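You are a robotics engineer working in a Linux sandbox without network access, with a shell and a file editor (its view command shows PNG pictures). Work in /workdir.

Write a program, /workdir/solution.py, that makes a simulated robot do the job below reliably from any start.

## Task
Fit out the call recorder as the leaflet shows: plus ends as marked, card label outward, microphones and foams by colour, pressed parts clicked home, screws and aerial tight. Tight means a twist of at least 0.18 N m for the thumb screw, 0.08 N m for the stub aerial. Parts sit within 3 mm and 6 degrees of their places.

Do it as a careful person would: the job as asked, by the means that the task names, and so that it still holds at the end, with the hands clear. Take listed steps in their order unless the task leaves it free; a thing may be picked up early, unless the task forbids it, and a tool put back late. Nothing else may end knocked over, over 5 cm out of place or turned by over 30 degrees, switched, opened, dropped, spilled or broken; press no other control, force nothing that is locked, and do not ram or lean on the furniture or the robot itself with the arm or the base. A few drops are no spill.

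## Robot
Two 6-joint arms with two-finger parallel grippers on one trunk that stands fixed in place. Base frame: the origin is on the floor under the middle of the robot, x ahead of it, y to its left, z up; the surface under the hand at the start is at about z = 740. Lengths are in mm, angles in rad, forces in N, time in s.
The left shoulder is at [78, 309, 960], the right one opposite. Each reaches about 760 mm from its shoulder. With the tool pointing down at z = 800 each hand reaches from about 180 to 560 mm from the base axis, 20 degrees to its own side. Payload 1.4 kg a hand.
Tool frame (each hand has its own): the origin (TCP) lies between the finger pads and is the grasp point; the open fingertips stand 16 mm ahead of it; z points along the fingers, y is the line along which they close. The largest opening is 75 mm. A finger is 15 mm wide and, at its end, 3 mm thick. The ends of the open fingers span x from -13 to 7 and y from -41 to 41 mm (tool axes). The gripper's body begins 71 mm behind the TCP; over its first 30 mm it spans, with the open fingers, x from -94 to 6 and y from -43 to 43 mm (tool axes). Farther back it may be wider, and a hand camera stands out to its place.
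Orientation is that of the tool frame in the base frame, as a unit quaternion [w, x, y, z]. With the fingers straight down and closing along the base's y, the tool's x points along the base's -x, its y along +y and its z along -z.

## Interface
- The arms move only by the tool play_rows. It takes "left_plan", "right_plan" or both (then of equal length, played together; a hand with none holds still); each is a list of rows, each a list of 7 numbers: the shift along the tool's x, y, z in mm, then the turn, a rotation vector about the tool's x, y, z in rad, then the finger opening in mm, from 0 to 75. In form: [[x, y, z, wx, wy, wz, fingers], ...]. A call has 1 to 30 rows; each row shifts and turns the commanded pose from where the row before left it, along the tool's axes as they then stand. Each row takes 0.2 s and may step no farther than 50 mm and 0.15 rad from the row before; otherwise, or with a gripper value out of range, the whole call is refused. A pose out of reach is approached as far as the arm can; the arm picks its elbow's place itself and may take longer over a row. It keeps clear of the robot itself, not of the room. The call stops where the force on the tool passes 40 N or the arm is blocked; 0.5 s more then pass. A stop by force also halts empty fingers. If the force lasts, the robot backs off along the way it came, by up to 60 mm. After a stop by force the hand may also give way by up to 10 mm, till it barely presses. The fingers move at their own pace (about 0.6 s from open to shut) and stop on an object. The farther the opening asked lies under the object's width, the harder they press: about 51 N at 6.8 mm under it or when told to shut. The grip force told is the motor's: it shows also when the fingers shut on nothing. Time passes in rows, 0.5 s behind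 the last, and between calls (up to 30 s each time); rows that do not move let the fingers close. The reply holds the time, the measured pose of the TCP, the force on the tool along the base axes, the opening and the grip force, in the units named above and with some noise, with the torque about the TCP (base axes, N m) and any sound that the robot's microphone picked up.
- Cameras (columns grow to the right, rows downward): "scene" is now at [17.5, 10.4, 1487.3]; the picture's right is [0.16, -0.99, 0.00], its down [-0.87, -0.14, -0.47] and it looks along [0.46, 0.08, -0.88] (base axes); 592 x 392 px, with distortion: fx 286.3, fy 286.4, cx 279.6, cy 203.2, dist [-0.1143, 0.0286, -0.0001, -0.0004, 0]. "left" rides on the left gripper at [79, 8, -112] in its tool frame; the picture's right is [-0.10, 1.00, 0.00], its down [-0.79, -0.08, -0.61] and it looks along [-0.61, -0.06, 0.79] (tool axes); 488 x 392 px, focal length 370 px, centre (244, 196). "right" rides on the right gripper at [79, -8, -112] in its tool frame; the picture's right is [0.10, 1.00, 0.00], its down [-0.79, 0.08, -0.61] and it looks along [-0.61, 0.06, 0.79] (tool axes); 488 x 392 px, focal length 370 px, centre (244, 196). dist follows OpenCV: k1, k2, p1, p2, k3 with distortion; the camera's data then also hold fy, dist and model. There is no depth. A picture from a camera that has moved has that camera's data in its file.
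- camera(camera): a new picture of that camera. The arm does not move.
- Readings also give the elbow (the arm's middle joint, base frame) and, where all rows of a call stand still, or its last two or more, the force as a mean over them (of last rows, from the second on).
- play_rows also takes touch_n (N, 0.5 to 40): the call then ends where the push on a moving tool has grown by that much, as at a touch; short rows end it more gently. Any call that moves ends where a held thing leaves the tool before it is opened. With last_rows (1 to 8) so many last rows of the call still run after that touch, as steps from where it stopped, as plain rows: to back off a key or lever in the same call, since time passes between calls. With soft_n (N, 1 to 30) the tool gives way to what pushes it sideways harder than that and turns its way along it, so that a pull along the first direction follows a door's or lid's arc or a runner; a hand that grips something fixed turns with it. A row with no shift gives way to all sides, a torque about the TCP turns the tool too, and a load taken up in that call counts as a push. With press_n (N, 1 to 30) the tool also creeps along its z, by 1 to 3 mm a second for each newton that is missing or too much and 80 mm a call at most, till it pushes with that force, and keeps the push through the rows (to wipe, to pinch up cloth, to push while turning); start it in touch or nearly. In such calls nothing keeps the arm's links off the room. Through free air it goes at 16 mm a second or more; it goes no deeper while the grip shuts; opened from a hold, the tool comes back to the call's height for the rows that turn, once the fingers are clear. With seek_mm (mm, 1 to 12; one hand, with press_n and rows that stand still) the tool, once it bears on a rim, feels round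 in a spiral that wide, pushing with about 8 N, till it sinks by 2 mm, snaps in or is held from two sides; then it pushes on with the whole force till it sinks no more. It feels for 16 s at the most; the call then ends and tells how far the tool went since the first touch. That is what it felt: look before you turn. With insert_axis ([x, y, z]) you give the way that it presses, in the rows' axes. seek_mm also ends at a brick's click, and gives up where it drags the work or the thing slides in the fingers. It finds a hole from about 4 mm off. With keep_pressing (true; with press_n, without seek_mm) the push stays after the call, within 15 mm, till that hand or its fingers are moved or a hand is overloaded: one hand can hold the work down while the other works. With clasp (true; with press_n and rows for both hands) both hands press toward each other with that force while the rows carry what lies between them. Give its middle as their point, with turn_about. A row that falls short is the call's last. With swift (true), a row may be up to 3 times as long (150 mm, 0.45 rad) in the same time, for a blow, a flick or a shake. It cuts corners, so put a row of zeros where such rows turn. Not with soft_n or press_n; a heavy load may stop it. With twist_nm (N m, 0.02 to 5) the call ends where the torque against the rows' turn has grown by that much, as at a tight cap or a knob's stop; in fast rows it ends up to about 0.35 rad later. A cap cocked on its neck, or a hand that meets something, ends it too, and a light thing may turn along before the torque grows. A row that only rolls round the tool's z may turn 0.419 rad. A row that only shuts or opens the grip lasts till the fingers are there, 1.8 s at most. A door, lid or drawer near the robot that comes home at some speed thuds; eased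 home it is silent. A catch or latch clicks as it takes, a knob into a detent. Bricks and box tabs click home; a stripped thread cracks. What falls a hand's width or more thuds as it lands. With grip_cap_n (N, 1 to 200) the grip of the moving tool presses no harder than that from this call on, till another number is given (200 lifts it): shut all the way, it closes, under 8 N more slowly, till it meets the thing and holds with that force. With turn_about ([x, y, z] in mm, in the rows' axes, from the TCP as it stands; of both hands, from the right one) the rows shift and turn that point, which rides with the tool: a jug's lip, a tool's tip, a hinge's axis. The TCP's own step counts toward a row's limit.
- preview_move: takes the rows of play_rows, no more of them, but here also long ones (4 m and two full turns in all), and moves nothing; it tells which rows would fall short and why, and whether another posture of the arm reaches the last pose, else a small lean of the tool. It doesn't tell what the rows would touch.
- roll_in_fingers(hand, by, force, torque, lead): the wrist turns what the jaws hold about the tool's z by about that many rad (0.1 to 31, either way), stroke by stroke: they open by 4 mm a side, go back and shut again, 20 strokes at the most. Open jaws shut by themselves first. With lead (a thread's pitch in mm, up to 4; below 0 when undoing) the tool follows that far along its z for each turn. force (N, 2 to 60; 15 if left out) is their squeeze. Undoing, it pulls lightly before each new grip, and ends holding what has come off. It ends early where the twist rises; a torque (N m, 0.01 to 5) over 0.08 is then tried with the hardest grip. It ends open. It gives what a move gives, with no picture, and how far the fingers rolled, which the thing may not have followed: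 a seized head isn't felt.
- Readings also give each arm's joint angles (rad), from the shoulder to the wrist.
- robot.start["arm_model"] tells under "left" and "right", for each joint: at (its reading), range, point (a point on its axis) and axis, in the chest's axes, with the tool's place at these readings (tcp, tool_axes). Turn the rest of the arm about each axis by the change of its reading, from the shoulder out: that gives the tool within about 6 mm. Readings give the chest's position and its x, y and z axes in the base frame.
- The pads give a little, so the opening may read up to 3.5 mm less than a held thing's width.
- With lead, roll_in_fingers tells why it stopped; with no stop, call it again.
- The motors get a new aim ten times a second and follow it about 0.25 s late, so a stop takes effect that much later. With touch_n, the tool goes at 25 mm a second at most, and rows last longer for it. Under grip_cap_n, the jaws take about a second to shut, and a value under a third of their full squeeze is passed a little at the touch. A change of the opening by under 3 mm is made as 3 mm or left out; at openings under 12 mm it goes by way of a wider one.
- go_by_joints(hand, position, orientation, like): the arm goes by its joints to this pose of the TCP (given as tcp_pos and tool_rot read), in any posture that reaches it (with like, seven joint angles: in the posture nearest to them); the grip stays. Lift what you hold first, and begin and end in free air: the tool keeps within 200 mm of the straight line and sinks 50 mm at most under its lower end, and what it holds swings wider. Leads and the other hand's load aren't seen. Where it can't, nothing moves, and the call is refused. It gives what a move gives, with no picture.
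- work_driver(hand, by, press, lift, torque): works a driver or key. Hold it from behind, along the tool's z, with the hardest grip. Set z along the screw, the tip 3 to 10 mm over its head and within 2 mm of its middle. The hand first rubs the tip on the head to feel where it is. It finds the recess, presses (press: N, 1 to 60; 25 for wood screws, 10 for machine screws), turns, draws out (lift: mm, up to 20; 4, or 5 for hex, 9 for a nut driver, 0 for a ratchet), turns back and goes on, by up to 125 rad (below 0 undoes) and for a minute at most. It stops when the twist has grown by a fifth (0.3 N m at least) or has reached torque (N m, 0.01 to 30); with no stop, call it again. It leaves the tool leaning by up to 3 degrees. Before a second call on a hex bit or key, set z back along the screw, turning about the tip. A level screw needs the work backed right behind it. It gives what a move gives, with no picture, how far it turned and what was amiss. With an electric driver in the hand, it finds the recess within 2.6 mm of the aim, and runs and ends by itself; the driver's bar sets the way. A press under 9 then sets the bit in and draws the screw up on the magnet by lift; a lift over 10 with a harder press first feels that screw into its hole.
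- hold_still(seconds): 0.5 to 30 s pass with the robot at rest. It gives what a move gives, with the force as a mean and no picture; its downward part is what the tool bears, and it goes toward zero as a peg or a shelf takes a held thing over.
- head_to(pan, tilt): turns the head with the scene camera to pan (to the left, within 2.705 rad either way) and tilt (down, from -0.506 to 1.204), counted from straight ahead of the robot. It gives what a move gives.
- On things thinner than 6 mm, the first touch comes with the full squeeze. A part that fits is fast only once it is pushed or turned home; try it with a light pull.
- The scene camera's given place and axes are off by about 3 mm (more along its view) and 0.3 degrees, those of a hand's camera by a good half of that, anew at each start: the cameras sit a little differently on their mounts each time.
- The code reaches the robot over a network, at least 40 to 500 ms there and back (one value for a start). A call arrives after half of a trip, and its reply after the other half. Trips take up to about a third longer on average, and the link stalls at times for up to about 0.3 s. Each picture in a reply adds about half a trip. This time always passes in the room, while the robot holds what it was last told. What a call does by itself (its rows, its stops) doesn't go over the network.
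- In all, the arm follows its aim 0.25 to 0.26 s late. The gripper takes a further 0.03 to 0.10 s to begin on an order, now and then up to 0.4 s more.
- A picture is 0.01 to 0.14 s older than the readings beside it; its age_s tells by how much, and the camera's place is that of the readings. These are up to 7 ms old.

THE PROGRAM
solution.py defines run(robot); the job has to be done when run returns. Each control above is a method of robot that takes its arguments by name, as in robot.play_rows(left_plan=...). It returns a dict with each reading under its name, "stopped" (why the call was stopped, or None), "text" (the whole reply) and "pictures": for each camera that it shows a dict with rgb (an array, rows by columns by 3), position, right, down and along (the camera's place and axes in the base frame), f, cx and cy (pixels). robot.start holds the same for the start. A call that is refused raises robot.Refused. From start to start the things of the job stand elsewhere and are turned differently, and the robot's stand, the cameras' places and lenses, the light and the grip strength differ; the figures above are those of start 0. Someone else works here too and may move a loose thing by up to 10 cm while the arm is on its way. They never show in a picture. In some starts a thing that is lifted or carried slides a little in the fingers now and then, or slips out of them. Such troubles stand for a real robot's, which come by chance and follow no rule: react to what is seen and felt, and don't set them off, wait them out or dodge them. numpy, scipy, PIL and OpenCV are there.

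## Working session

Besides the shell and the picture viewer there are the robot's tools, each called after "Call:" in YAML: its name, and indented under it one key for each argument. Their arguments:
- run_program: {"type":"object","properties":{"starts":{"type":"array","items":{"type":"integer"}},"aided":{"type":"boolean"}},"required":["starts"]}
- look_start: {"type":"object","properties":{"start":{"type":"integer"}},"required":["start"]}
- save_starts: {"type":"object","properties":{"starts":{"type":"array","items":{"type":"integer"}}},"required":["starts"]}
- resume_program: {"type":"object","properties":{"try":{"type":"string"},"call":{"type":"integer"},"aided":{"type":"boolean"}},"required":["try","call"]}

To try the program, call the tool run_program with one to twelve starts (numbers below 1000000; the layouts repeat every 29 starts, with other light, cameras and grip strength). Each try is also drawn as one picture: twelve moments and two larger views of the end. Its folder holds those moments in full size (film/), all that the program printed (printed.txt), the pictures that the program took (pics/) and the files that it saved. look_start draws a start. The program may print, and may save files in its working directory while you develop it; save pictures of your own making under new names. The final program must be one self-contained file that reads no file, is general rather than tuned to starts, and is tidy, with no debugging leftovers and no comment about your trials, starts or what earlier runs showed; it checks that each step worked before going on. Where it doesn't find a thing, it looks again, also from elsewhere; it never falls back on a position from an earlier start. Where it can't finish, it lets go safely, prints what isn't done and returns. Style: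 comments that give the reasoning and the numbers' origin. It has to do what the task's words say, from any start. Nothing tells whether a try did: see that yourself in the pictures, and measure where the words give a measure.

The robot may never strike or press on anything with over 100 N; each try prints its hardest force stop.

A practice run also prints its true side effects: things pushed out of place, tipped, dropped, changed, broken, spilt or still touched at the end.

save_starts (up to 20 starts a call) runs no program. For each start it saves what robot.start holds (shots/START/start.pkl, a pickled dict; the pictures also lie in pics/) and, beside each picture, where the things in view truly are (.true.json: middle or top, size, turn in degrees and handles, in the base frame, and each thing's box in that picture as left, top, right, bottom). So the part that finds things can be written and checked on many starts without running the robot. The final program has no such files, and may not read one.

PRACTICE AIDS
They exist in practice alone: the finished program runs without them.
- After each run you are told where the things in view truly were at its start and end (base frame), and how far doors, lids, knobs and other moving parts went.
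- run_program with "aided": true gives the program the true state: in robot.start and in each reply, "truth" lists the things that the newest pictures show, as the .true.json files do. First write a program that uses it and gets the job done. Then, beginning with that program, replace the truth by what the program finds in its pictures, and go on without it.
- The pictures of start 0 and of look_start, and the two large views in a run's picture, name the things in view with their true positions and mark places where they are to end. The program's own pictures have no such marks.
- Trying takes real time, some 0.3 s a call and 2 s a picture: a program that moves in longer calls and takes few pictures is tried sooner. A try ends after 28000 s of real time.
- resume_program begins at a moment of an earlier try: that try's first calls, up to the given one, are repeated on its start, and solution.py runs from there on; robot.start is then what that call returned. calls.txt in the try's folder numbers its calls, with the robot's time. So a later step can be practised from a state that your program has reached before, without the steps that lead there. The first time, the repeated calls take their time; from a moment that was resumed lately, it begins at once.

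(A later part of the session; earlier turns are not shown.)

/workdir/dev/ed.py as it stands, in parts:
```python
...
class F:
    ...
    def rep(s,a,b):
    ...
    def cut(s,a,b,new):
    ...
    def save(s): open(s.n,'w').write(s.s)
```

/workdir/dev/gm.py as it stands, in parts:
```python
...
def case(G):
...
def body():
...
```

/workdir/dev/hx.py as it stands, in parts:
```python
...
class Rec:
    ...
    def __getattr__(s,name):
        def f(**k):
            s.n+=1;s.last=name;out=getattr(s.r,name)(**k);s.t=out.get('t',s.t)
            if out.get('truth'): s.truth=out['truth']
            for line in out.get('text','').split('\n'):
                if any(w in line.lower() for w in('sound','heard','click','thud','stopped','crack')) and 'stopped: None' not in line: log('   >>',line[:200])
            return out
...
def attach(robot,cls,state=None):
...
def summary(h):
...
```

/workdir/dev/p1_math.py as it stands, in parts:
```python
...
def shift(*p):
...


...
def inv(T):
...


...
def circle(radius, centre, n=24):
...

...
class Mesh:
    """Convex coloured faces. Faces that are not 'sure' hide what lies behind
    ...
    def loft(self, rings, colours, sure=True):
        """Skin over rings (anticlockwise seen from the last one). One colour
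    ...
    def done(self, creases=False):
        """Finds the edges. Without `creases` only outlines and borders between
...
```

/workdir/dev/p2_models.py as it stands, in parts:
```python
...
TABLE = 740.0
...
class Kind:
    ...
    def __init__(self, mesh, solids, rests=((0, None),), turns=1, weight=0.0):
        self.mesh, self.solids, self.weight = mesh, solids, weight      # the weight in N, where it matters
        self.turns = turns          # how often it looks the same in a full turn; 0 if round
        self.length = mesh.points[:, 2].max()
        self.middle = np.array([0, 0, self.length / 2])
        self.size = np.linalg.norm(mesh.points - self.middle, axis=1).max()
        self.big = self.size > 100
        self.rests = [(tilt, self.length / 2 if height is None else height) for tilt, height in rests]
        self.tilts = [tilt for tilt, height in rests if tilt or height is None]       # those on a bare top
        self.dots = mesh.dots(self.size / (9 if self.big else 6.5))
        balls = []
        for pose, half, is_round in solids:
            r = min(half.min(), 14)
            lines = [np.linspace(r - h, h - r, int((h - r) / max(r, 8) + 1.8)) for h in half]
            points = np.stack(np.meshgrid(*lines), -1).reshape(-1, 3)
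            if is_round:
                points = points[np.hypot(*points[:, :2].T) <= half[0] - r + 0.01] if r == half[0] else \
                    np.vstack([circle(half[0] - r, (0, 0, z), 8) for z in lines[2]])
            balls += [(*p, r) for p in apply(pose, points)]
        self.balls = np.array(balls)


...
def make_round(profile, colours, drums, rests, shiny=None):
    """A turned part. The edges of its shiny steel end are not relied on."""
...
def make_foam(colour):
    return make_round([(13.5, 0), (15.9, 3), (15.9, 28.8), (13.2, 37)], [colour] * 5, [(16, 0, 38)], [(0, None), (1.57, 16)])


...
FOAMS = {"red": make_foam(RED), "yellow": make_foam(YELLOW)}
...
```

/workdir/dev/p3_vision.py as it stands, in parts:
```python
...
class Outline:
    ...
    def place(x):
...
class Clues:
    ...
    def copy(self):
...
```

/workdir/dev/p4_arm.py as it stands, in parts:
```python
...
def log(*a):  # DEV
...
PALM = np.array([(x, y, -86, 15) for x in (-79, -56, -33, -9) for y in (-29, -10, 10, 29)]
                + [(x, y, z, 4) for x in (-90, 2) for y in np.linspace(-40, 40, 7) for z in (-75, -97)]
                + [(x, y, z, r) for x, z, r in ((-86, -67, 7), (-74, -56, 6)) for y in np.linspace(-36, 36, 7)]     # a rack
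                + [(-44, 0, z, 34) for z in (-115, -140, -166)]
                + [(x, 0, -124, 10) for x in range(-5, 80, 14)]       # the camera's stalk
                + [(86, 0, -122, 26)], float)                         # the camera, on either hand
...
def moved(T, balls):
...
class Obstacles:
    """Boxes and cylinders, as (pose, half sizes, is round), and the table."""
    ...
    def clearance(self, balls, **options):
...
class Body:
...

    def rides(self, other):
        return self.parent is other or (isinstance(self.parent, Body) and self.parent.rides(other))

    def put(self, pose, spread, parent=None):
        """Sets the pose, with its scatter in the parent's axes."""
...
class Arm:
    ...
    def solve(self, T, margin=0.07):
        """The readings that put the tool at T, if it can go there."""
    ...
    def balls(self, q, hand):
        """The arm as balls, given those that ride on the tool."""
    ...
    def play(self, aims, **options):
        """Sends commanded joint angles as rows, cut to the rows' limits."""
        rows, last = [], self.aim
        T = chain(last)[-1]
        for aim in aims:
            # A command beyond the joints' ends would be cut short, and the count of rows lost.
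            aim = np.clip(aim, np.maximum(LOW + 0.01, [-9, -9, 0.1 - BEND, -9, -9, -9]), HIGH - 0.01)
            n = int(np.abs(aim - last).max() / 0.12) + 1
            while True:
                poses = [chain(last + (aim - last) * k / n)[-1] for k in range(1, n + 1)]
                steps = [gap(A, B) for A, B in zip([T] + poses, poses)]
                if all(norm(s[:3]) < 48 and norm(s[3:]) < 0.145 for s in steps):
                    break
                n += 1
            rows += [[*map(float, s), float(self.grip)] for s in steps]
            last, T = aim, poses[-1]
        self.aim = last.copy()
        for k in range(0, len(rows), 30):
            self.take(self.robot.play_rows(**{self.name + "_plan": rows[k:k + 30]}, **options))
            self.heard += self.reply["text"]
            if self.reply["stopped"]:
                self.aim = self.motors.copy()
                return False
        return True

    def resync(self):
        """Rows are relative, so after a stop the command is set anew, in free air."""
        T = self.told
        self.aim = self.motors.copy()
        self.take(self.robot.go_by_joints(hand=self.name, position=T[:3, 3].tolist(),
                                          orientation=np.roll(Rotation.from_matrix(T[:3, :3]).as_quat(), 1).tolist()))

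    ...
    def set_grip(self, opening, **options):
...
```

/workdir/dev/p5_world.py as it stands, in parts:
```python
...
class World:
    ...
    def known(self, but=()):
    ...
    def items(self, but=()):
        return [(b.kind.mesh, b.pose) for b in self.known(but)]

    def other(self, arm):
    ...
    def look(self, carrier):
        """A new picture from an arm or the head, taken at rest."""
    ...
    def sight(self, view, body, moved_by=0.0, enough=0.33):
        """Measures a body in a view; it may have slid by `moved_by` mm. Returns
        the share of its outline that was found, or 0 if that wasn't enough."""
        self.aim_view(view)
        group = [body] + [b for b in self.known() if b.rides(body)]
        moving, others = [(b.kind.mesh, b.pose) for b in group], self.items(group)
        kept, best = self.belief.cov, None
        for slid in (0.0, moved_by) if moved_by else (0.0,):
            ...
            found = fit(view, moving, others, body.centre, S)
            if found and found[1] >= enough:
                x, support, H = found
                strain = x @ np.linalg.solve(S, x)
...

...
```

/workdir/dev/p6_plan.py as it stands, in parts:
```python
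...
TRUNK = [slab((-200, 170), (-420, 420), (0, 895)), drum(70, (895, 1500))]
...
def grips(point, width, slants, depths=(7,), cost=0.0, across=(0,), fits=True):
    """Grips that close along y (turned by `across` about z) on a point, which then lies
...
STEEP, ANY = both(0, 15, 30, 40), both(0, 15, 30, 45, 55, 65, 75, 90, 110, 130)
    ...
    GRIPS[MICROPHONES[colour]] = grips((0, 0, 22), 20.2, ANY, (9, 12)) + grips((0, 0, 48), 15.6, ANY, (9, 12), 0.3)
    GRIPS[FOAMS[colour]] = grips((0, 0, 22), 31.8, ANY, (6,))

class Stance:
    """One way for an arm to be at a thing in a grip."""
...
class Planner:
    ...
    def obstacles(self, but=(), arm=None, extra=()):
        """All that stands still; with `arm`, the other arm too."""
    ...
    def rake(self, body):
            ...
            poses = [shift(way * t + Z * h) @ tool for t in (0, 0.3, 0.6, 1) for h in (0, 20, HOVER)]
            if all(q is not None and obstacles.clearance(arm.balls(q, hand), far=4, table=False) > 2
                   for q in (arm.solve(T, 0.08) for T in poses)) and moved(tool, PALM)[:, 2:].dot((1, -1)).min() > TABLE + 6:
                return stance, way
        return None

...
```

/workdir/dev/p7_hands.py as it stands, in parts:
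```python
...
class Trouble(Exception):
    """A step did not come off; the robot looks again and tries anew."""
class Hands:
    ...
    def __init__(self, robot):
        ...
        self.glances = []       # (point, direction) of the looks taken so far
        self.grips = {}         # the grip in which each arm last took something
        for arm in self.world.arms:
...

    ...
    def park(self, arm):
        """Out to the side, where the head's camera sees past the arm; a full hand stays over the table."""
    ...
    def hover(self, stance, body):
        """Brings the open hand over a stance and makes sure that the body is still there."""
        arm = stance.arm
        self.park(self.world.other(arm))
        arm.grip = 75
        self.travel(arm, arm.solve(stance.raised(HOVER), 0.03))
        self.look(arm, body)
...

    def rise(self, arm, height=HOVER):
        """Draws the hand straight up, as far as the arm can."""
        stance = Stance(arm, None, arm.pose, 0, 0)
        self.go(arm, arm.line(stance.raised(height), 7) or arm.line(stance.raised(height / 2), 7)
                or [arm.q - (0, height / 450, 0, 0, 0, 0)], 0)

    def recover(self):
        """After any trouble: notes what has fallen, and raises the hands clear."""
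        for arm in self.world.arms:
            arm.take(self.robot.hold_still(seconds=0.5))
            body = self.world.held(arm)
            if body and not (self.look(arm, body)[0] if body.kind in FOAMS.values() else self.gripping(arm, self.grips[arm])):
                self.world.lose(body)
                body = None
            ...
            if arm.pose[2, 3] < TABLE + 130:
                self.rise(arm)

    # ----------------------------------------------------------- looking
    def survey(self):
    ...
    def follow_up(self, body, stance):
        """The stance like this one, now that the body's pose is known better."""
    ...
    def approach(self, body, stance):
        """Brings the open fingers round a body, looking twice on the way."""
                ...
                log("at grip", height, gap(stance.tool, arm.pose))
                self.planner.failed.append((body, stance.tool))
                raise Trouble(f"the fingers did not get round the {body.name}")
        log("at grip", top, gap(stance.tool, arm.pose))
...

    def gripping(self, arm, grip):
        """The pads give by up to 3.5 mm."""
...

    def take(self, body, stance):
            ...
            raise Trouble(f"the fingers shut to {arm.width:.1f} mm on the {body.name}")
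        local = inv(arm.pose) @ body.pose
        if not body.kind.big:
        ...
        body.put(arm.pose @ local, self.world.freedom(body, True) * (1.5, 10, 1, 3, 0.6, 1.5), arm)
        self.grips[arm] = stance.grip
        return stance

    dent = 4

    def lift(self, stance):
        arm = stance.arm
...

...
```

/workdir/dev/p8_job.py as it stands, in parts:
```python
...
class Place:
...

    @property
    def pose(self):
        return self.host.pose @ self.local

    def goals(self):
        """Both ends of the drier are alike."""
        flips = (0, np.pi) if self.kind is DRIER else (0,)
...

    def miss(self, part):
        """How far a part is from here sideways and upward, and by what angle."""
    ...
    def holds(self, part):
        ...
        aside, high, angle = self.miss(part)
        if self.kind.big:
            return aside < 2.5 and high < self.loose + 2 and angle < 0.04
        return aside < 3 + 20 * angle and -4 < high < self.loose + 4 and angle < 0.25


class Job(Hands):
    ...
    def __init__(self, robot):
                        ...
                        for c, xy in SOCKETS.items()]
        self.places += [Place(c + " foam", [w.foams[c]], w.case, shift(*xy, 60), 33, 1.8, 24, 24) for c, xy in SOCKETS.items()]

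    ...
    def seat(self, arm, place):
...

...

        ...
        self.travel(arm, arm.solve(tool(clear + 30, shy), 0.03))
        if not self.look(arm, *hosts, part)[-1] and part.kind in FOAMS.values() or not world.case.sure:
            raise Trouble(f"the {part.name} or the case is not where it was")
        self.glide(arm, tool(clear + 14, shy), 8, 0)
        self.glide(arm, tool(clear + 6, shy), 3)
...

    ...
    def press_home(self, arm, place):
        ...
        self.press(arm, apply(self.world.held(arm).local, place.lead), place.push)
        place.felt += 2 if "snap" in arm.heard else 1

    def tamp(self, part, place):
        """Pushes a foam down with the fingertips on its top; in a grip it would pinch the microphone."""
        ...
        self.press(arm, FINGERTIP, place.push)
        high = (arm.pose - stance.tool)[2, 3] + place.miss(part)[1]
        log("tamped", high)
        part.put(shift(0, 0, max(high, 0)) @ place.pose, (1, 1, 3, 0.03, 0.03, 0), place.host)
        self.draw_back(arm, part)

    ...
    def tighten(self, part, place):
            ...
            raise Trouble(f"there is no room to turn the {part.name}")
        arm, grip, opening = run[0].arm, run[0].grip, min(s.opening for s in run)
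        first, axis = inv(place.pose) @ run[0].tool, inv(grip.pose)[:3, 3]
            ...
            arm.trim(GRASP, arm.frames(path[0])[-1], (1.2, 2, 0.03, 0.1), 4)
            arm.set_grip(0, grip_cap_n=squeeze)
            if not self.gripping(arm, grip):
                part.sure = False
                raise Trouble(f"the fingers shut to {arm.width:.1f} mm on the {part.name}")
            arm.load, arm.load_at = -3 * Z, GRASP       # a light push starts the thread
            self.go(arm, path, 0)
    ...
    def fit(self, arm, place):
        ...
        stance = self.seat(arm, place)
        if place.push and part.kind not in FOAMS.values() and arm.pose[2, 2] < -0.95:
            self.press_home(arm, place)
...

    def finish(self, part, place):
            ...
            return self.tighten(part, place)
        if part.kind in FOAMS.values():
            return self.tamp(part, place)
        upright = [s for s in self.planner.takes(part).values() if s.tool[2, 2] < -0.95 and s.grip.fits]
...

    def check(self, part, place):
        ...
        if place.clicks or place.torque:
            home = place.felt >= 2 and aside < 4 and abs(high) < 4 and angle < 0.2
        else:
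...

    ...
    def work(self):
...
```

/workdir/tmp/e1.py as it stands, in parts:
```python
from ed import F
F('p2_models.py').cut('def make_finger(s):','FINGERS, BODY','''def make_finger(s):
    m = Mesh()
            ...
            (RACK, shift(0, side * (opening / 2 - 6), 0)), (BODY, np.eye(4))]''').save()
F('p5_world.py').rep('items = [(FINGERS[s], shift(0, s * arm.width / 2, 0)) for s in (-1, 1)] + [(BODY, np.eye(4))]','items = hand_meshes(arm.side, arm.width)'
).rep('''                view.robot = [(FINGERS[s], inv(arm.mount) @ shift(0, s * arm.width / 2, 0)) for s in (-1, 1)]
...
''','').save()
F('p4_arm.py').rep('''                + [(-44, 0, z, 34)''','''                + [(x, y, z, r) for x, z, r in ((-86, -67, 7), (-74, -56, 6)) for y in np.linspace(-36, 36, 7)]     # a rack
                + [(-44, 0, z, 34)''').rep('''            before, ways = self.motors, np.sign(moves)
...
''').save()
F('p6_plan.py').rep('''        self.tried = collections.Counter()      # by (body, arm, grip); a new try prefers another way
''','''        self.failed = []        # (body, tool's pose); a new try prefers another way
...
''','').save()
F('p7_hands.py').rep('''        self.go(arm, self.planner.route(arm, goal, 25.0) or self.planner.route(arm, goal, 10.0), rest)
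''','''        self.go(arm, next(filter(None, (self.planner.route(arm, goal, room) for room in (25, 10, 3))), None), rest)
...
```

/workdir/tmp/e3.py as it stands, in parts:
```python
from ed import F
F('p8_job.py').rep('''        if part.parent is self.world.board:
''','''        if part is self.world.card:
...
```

View /workdir/tmp/a.png

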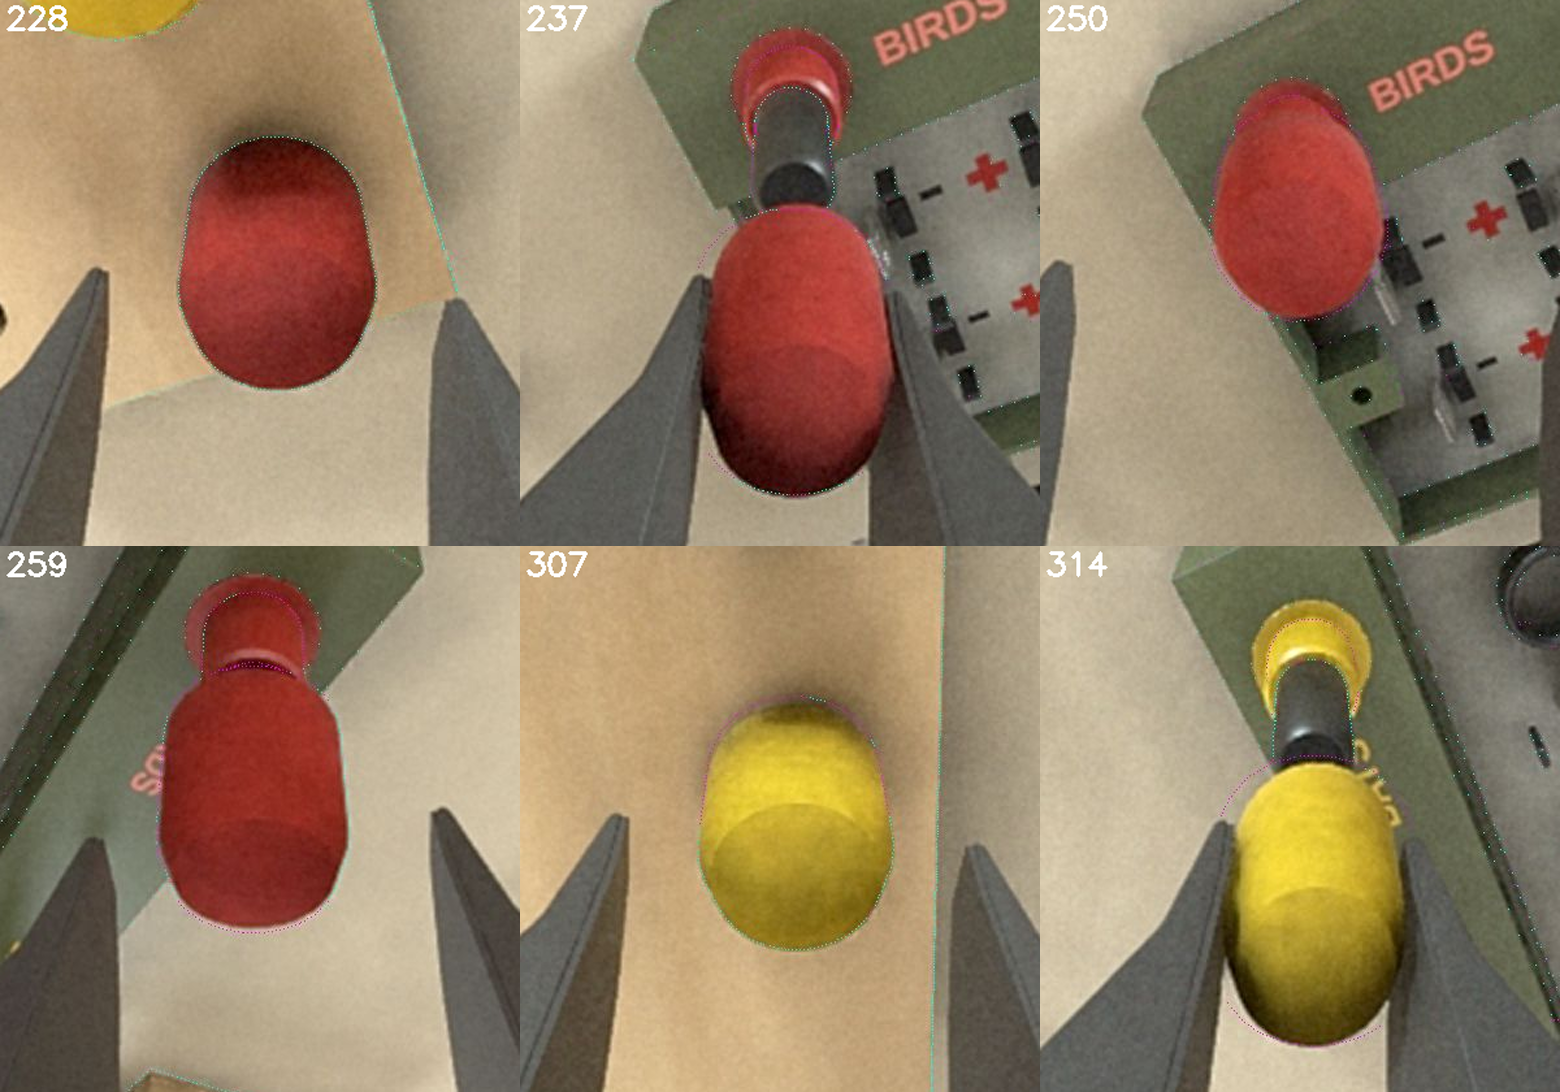

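```bash
cd /workdir; cat > tmp/sup.py <<'E'
import re,glob,sys,collections,numpy as np
D=collections.defaultdict(list)
for pat in sys.argv[1:]:
  for f in glob.glob(f'/workdir/runs/{pat}*/log.txt'):
    for l in open(f):
        if '] look ' in l:
            l=l.replace('np.float64(','').replace('))',')')
            for n,s,sh in re.findall(r"\('([a-z 0-9]+)', ([-0-9.]+)\)?, ([-0-9.]+)",l):
                if float(sh)>0.3: D[re.sub(r' \d','',n)].append(float(s))
for n,v in D.items():
    v=np.array(v);print(f'{n:20s}',len(v),'zero',(v==0).sum(),np.percentile(v[v>0],(0,5,25,50,90)).round(2))
E
python tmp/sup.py 014 015 016 017 018 019; sed -n '/^class Mesh/,$p' dev/p1_math.py; for s in 30 45; do echo "=== $s"; sed -n '/advance red foam/,$p' runs/019_start$s/log.txt | grep -v "trim \|     move\|still?\|inspect\|lifted\|advance" | sed 's/np.float64//g' | cut -c1-150 | head -24; done
```

```text
case                 87 zero 1 [0.54 0.58 0.64 0.67 0.76]
red microphone       82 zero 0 [0.4  0.47 0.53 0.57 0.75]
yellow microphone    84 zero 0 [0.49 0.52 0.57 0.61 0.74]
cell                 16 zero 0 [0.6  0.62 0.63 0.65 0.68]
red foam             39 zero 9 [0.34 0.34 0.53 0.76 0.83]
yellow foam          21 zero 9 [0.35 0.35 0.41 0.45 0.65]
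class Mesh:
    """Convex coloured faces. Faces that are not 'sure' hide what lies behind
    them, but their edges are not looked for in a picture."""

    def __init__(self):
        self.faces, self.colour, self.sure = [], [], []

    def face(self, points, colour, sure=True):
        self.faces.append(np.asarray(points, float))
        self.colour.append(colour)
        self.sure.append(sure)

    def loft(self, rings, colours, sure=True):
        """Skin over rings (anticlockwise seen from the last one). One colour
        for each band; the two ends come first and last. None leaves it out."""
        rings = np.asarray(rings, float)
        if colours[0] is not None:
            self.face(rings[0][::-1], colours[0], sure)
        for a, b, colour in zip(rings, rings[1:], colours[1:]):
            for i in range(len(a) if colour is not None else 0):
                self.face([a[i - 1], a[i], b[i], b[i - 1]], colour, sure)
        if colours[-1] is not None:
            self.face(rings[-1], colours[-1], sure)

    def box(self, xs, ys, zs, colour, sure=True):
        (x0, x1), (y0, y1) = sorted(xs), sorted(ys)
        self.loft([[(x0, y0, z), (x1, y0, z), (x1, y1, z), (x0, y1, z)] for z in zs], [colour] * 3, sure)

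    def lathe(self, profile, colours, centre=(0, 0), sure=True):
        """A body of revolution from (radius, height) pairs."""
        self.loft([circle(r, (*centre, z)) for r, z in profile], colours, sure)

    def patch(self, xs, ys, z, colour, sure=True):
        (x0, x1), (y0, y1) = sorted(xs), sorted(ys)
        self.face([(x0, y0, z), (x1, y0, z), (x1, y1, z), (x0, y1, z)], colour, sure)

    def done(self, creases=False):
        """Finds the edges. Without `creases` only outlines and borders between
        colours count, since shading is hard to foresee on small round things."""
        self.colour = np.array(self.colour)
        self.points = np.vstack(self.faces)
        self.start = np.cumsum([0] + [len(f) for f in self.faces])
        self.normal = unit([np.cross(f, np.roll(f, -1, 0)).sum(0) for f in self.faces])
        owners = {}
        for k, f in enumerate(self.faces):
            keys = [tuple(p) for p in f.round(3)]
            for i in range(len(f) if self.sure[k] else 0):
                edge = (self.start[k] + (i - 1) % len(f), self.start[k] + i)
                owners.setdefault(frozenset((keys[i - 1], keys[i])), [edge]).append(k)
        self.edge = np.array([o[0] for o in owners.values()], int).reshape(-1, 2)
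        self.sides = np.array([(o[1], o[-1]) for o in owners.values()], int).reshape(-1, 2)
        a, b = self.sides.T
        self.sharp = ((a == b) | (self.colour[a] != self.colour[b])
                      | (creases & ((self.normal[a] * self.normal[b]).sum(1) < 0.8)))
        return self

    def dots(self, step):
        """About one point for each `step` squared of the surface: its place, its
        normal times the area it stands for, and its colour."""
        corners, owner = zip(*[(f[[0, i, i + 1]], k) for k, f in enumerate(self.faces) for i in range(1, len(f) - 1)])
        a, b, c = np.array(corners).transpose(1, 0, 2)
        total = np.cumsum(np.linalg.norm(np.cross(b - a, c - a), axis=1) / 2)
        n = int(total[-1] / step ** 2)
        k = np.searchsorted(total, (np.arange(n) + 0.5) * total[-1] / n)
        s, t = (np.arange(n)[:, None] * r % 1 for r in (0.7548777, 0.5698403))      # spread evenly
        points = a[k] + np.sqrt(s) * (b[k] - a[k] + t * (c[k] - b[k]))
        face = np.array(owner)[k]
        return points, self.normal[face] * total[-1] / n, self.colour[face]
=== 30
[200 370] ===== red foam red foam right 2.3 [ 0.01  0.   -1.  ] [382.0, -220.0, 790.0] yaw -65.0 tilt 0
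[207 387] look right [('red foam', 0.78, (1.0))] ov/0207.jpg
[210 390] look right [('red foam', 0.76, (1.0))] ov/0210.jpg
[212 394] at grip 14 [-1.16  0.27  0.65 -0.   -0.    0.  ]
[213 395]    >> stopped in row 1 (right hand): the held thing left the tool; the commanded pose is now the measured one
[213 395] shut 27.0 1.2
[217 401] look right [('case', 0.78, (0.72)), ('red foam', 0.0, (0.9))] ov/0217.jpg
[217 401] !! Trying again: the red foam or the case is not where it was
[221 405] look right [('red foam', 0.0, (0.9))] ov/0221.jpg
[221 405] lost red foam
[222 408]    >> heard: thud, thud
[227 417] survey ov/0227.jpg
[229 419] survey ov/0229.jpg
[296 595] astray [-0.01 -0.02  0.05 -0.02 -0.03 -0.  ]
[373 760] !! Trying again: no red foam or no case is to be seen
[376 763] !! Trying again: no red foam or no case is to be seen
[379 766] !! Trying again: no red foam or no case is to be seen
[382 769] !! Trying again: no red foam or no case is to be seen
[382 769] ===== yellow foam yellow foam right 2.4 [ 0.23 -0.09 -0.97] [407.0, -275.0, 790.0] yaw -65.0 tilt 0
[388 782] look right [('yellow foam', 0.42, (1.0))] ov/0388.jpg
[391 785] look right [('yellow foam', 0.38, (1.0))] ov/0391.jpg
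[395 792] at grip 14 [-0.05  0.17 -0.47 -0.01 -0.    0.  ]
[396 793]    >> stopped in row 1 (right hand): the held thing left the tool; the commanded pose is now the measured one
[396 793] shut 24.1 2.2
=== 45
[161 360] ===== red foam red foam right 3.1 [ 0.51 -0.07 -0.86] [471.0, -190.0, 790.0] yaw -92.0 tilt 0
[164 371] look right [('red foam', 0.79, (0.99))] ov/0164.jpg
[167 375] look right [('red foam', 0.75, (1.0))] ov/0167.jpg
[171 382] at grip 14 [ 0.9   0.62  0.83 -0.    0.   -0.  ]
[172 384]    >> stopped in row 1 (right hand): the held thing left the tool; the commanded pose is now the measured one
[172 384] shut 28.1 0.3
[176 394] look right [('case', 0.0, (0.01)), ('red foam', 0.51, (0.95))] ov/0176.jpg
[176 394] !! Trying again: there is no way for the arm
[180 399] look right [('red foam', 0.53, (0.9))] ov/0180.jpg
[180 399] !! Trying again: the red foam lies badly in the hand
[184 405] look right [('red foam', 0.53, (0.89))] ov/0184.jpg
[187 413] look right [('red foam', 0.54, (0.89))] ov/0187.jpg
[189 418] down [ 4.4  -2.59  2.58  0.01  0.02  0.  ] [-0.5, -0.9, 1.6]
[195 427] look right [('red foam', 0.85, (1.0))] ov/0195.jpg
[195 427] ===== red foam red foam left 2.4 [ 0. -0. -1.] [309.0, -127.0, 760.0] yaw -70.0 tilt 0
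[200 445] look left [('red foam', 0.86, (1.0))] ov/0200.jpg
[203 449] look left [('red foam', 0.83, (1.0))] ov/0203.jpg
[210 462] at grip 14 [-0.18  0.3  -1.27  0.01 -0.03  0.01]
[211 463] shut 26.6 2.0
[215 474] look left [('case', 0.79, (0.34)), ('red foam', 0.35, (0.9))] ov/0215.jpg
[219 480] look left [('case', 0.8, (0.33)), ('red foam', 0.34, (0.95))] ov/0219.jpg
[219 480] in hand [-3.25 -0.88  2.98  0.01  0.    0.  ] case:[0.6 1.3 0.6] red foam:[ 1.6  0.1 -1.5]
[225 490] hop [0.06 0.29] -> [-3.01 -0.75 26.9 ] [-1.2, -0.4, 1.4] [1.41 1.15]
[226 492] glided [-2.95 -0.96 22.51] [0.2, 0.2, 2.6]
```

```bash
cd /workdir/dev; grep -n "kind.mesh" p*.py | cut -c1-170; cat > ../tmp/e4.py <<'E'
from ed import F
F('p2_models.py').rep('''        self.turns = turns  ''','''        self.dented = None          # a soft thing's mesh in a grip
        self.turns = turns  ''').rep('''    return make_round([(13.5, 0), (15.9, 3), (15.9, 28.8), (13.2, 37)], [colour] * 5, [(16, 0, 38)], [(0, None), (1.57, 16)])
''','''    profile = [(13.5, 0), (15.9, 3), (15.9, 28.8), (13.2, 37)]
    kind = make_round(profile, [colour] * 5, [(16, 0, 38)], [(0, None), (1.57, 16)])
    kind.dented = Mesh()
    kind.dented.loft([circle(r, (0, 0, z)) * (1, 0.84, 1) for r, z in profile], [colour] * 5)
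    kind.dented.done()
    return kind
''').save()
F('p4_arm.py').rep('''    def rides(self, other):''','''    @property
    def item(self):
        """Its mesh and pose, as it is to be drawn."""
        return isinstance(self.parent, Arm) and self.kind.dented or self.kind.mesh, self.pose

    def rides(self, other):''').rep('''            if self.reply["stopped"]:
                self.aim = self.motors.copy()
                return False
''','''            if self.reply["stopped"]:
                self.aim = self.motors.copy()       # as the robot has it after a stop
                return False
            if "out of reach" in self.reply["text"]:
                self.resync()
                self.reply["stopped"] = "a row fell short"
                return False
''').rep('''        """Rows are relative, so after a stop the command is set anew, in free air."""
        T = self.told
        self.aim = self.motors.copy()
''','''        """Rows are relative, so where the command isn't known it is set anew."""
        T = self.told
        self.aim = self.motors.copy()
''').save()
F('p5_world.py').rep("return [(b.kind.mesh, b.pose) for b in self.known(but)]","return [b.item for b in self.known(but)]").rep("moving, others = [(b.kind.mesh, b.pose) for b in group], self.items(group)","moving, others = [b.item for b in group], self.items(group)"
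).rep('''            if found and found[1] >= enough:
''','''            if found and found[1] >= enough * (0.7 if body.kind.dented else 1):      # a foam's edges are faint
''').save()
F('p6_plan.py').rep('''            if all(q is not None and obstacles.clearance(arm.balls(q, hand), far=4, table=False) > 2
                   for q in (arm.solve(T, 0.08) for T in poses)) and moved(tool, PALM)[:, 2:].dot((1, -1)).min() > TABLE + 6:
''','''            if all(q is not None and obstacles.clearance(arm.balls(q, hand), far=4, table=False) > 2
                   and obstacles.clearance(moved(T, PALM), far=8) > 6 for T in poses for q in [arm.solve(T, 0.08)]):
''').rep("GRIPS[FOAMS[colour]] = grips((0, 0, 22), 31.8, ANY, (6,))","GRIPS[FOAMS[colour]] = grips((0, 0, 22), 31.8, ANY, (6,))").save()
F('p7_hands.py').rep('''        """Draws the hand straight up, as far as the arm can."""
        stance = Stance(arm, None, arm.pose, 0, 0)
''','''        """Draws the hand straight up, as far as the arm can, and away from the trunk."""
        stance = Stance(arm, None, arm.pose, 0, 0)
        stance.up += X * (8 - Obstacles(TRUNK).clearance(moved(arm.pose, PALM), far=8, table=False)) / 20
''').rep('''            if body and not (self.look(arm, body)[0] if body.kind in FOAMS.values() else self.gripping(arm, self.grips[arm])):
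''','''            if body and not self.gripping(arm, body):
''').rep('''        arm = stance.arm
        self.hover(stance, body)
        stance = self.follow_up(body, stance)
''','''        arm = stance.arm
        self.hover(stance, body)
        stance = self.follow_up(body, stance)
''').rep('''                self.planner.failed.append((body, stance.tool))
                raise Trouble(f"the fingers did not''','''                raise Trouble(f"the fingers did not''').cut('''    def gripping''','''        local = inv(arm.pose) @ body.pose''','''    def gripping(self, arm, body, width=None):
        """Whether the fingers press on something, if need be of this width. Their pads give by up to 3.5 mm."""
        force = arm.reply[arm.name + "_grip_force"]
        if body.kind.dented:
            return force > 0.6
        return force > 5 and arm.width > 0.4 and (width is None or -5 < arm.width - width < 3)

    def shut(self, body, stance, force=200):
        # A foam is only dented, with some 2 N, so that its bore stays open.
        arm, width = stance.arm, stance.grip.width
        arm.set_grip(width - 7 if body.kind.dented else 0, grip_cap_n=force)
        log("shut", arm.width, arm.reply[arm.name + "_grip_force"])
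        if not self.gripping(arm, body, width):
            body.sure = False
            raise Trouble(f"the fingers shut to {arm.width:.1f} mm on the {body.name}")

    def take(self, body, stance):
        stance = self.approach(body, stance)
        arm = stance.arm
        self.shut(body, stance)
''').rep('''    dent = 4

''','').rep('''        arm = stance.arm
        self.park(self.world.other(arm))
        arm.grip = 75
''','''        arm, self.trying = stance.arm, (body, stance.tool)
        self.park(self.world.other(arm))
        arm.grip = 75
''').rep('''        self.grips[arm] = stance.grip
''','''        self.grips[arm], self.trying = stance.grip, None
''').rep('''        self.grips = {} ''','''        self.trying = None      # (body, tool's pose) while a hand goes for something
        self.grips = {} ''').rep('''        """After any trouble: notes what has fallen, and raises the hands clear."""
''','''        """After any trouble: notes what has failed or fallen, and raises the hands clear."""
        self.planner.failed += [self.trying] if self.trying else []
        self.trying = None
''').rep('''        self.rise(arm)
        arm.grip = 75
        arm.play''','''        self.trying = None
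        self.rise(arm)
        arm.grip = 75
        arm.play''').save()
F('p8_job.py').rep('''shift(*xy, 60), 33, 1.8, 24, 24) for''','''shift(*xy, 70.5), 23, 2.2, 1.5, 32, True) for''').rep('''        if self.kind.big:
            return aside < 2.5 and high < self.loose + 2 and angle < 0.04
        return aside < 3 + 20 * angle and -4 < high < self.loose + 4 and angle < 0.25
''','''        if self.kind.big:
            return aside < 4 and high < self.loose + 2 and angle < 0.04
        return aside < 6 + 10 * angle and -6 < high < self.loose + 5 and angle < 0.25
''').rep('''        if not self.look(arm, *hosts, part)[-1] and part.kind in FOAMS.values() or not world.case.sure:
''','''        self.look(arm, *hosts, part)
        if not (self.gripping(arm, part) and world.case.sure):
''').rep('''        high = (arm.pose - stance.tool)[2, 3] + place.miss(part)[1]
        log("tamped", high)
        part.put(shift(0, 0, max(high, 0)) @ place.pose, (1, 1, 3, 0.03, 0.03, 0), place.host)
''','''        place.felt += 2 if "snap" in arm.heard else 1
        part.put(place.pose, (1, 1, 3, 0.03, 0.03, 0), place.host)
''').rep('''            arm.set_grip(0, grip_cap_n=squeeze)
            if not self.gripping(arm, grip):
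                part.sure = False
                raise Trouble(f"the fingers shut to {arm.width:.1f} mm on the {part.name}")
''','''            self.shut(part, run[0], squeeze)
''').rep("place.push and part.kind not in FOAMS.values() and","place.push and not part.kind.dented and").rep('''        if part.kind in FOAMS.values():
            return self.tamp''','''        if part.kind.dented:
            return self.tamp''').rep("place.felt >= 2 and aside < 4 and abs(high) < 4 and angle < 0.2","place.felt >= 2 and aside < 6 and -6 < high < 4.5 and angle < 0.2").rep("arm, grip, opening = run[0].arm, run[0].grip, min(s.opening for s in run)","arm, grip, opening = run[0].arm, run[0].grip, min(s.opening for s in run)").save()
F('hx.py').rep("'stopped','crack')","'stopped','crack','out of reach')").save()
E
PYTHONPATH=. python ../tmp/e4.py; cat > ../solution.py <<'E'
import sys; sys.path.insert(0,'/workdir/dev')
from hx import *
def run(robot):
    h=attach(robot,Job)
    h.work();summary(h)
E
python -c "import hx"; python dry.py 34 2>&1 | tail -3
```

```text
p5_world.py:41:        return [(b.kind.mesh, b.pose) for b in self.known(but)]
p5_world.py:174:        moving, others = [(b.kind.mesh, b.pose) for b in group], self.items(group)
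p5_world.py:315:            clues.explain(self.items(), view.window(body.kind.mesh, body.pose, 6))
p6_plan.py:180:        heights = np.arange(apply(body.pose, body.kind.mesh.points)[:, 2].max() + 8, TABLE + 3, -2.0)
p7_hands.py:280:        high = apply(body.pose, body.kind.mesh.points)[:, 2].min() - apply(there, body.kind.mesh.points)[:, 2].min()
p8_job.py:89:            lying[2, 3] -= apply(lying, kind.mesh.points)[:, 2].min()
The recorder is fitted out.
34: L:c20>0(T) R:c415>15(T) L:case40>40(T) R:c40>0 R:c20>0 L:c10>0 L:c30>0 L:card15>15 L:drier0>0 L:lid53>53(T) L:lid0>0 R:s10>0(turn16) DRAG:screw 2[-20. -20.] R:s20>0(T) R:s235>55(turn16) R:aerial0>0(turn16) DRAG:red microphone[-80. -46.] DRAG:red microphone[-35.  -9.] R:re36>36(T) L:re39>55 R:ye29>29(T) R:ye39>55 R:rm0>0 R:ym0>0 | case [350.  25.] 120 74 s
```

```bash
cd /workdir; cat solution.py; ls dev runs | head -80; wc -l dev/p*.py
```

```text
import sys; sys.path.insert(0,'/workdir/dev')
from hx import *
def run(robot):
    h=attach(robot,Job)
    h.work();summary(h)
dev:
__pycache__
ba.py
base0.py
drv1.py
dry.py
dv.py
ed.py
gm.py
gm2.py
hx.py
old_p3.py
old_p4.py
ov.py
p1_math.py
p2_models.py
p3_vision.py
p4_arm.py
p5_world.py
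p6_plan.py
p7_hands.py
p8_job.py
sheet.py
tw.py

runs:
002_start1
004_start4
005_start4
006_start4
007_start15
007_start23
008_start16
009_start29
009_start32
009_start34
009_start36
009_start38
009_start41
009_start43
009_start46
009_start49
009_start52
009_start54
009_start56
010_start32
011_start34
011_start41
012_start36
012_start46
013_start30
013_start43
013_start45
013_start55
014_start30
014_start43
014_start45
014_start55
015_start43
016_start43
017_start30
017_start43
017_start45
017_start55
018_start30
018_start43
018_start45
018_start55
019_start30
019_start43
019_start45
019_start55
020_start30
   167 dev/p1_math.py
   191 dev/p2_models.py
   342 dev/p3_vision.py
   421 dev/p4_arm.py
   337 dev/p5_world.py
   232 dev/p6_plan.py
   320 dev/p7_hands.py
   449 dev/p8_job.py
  2459 total
```

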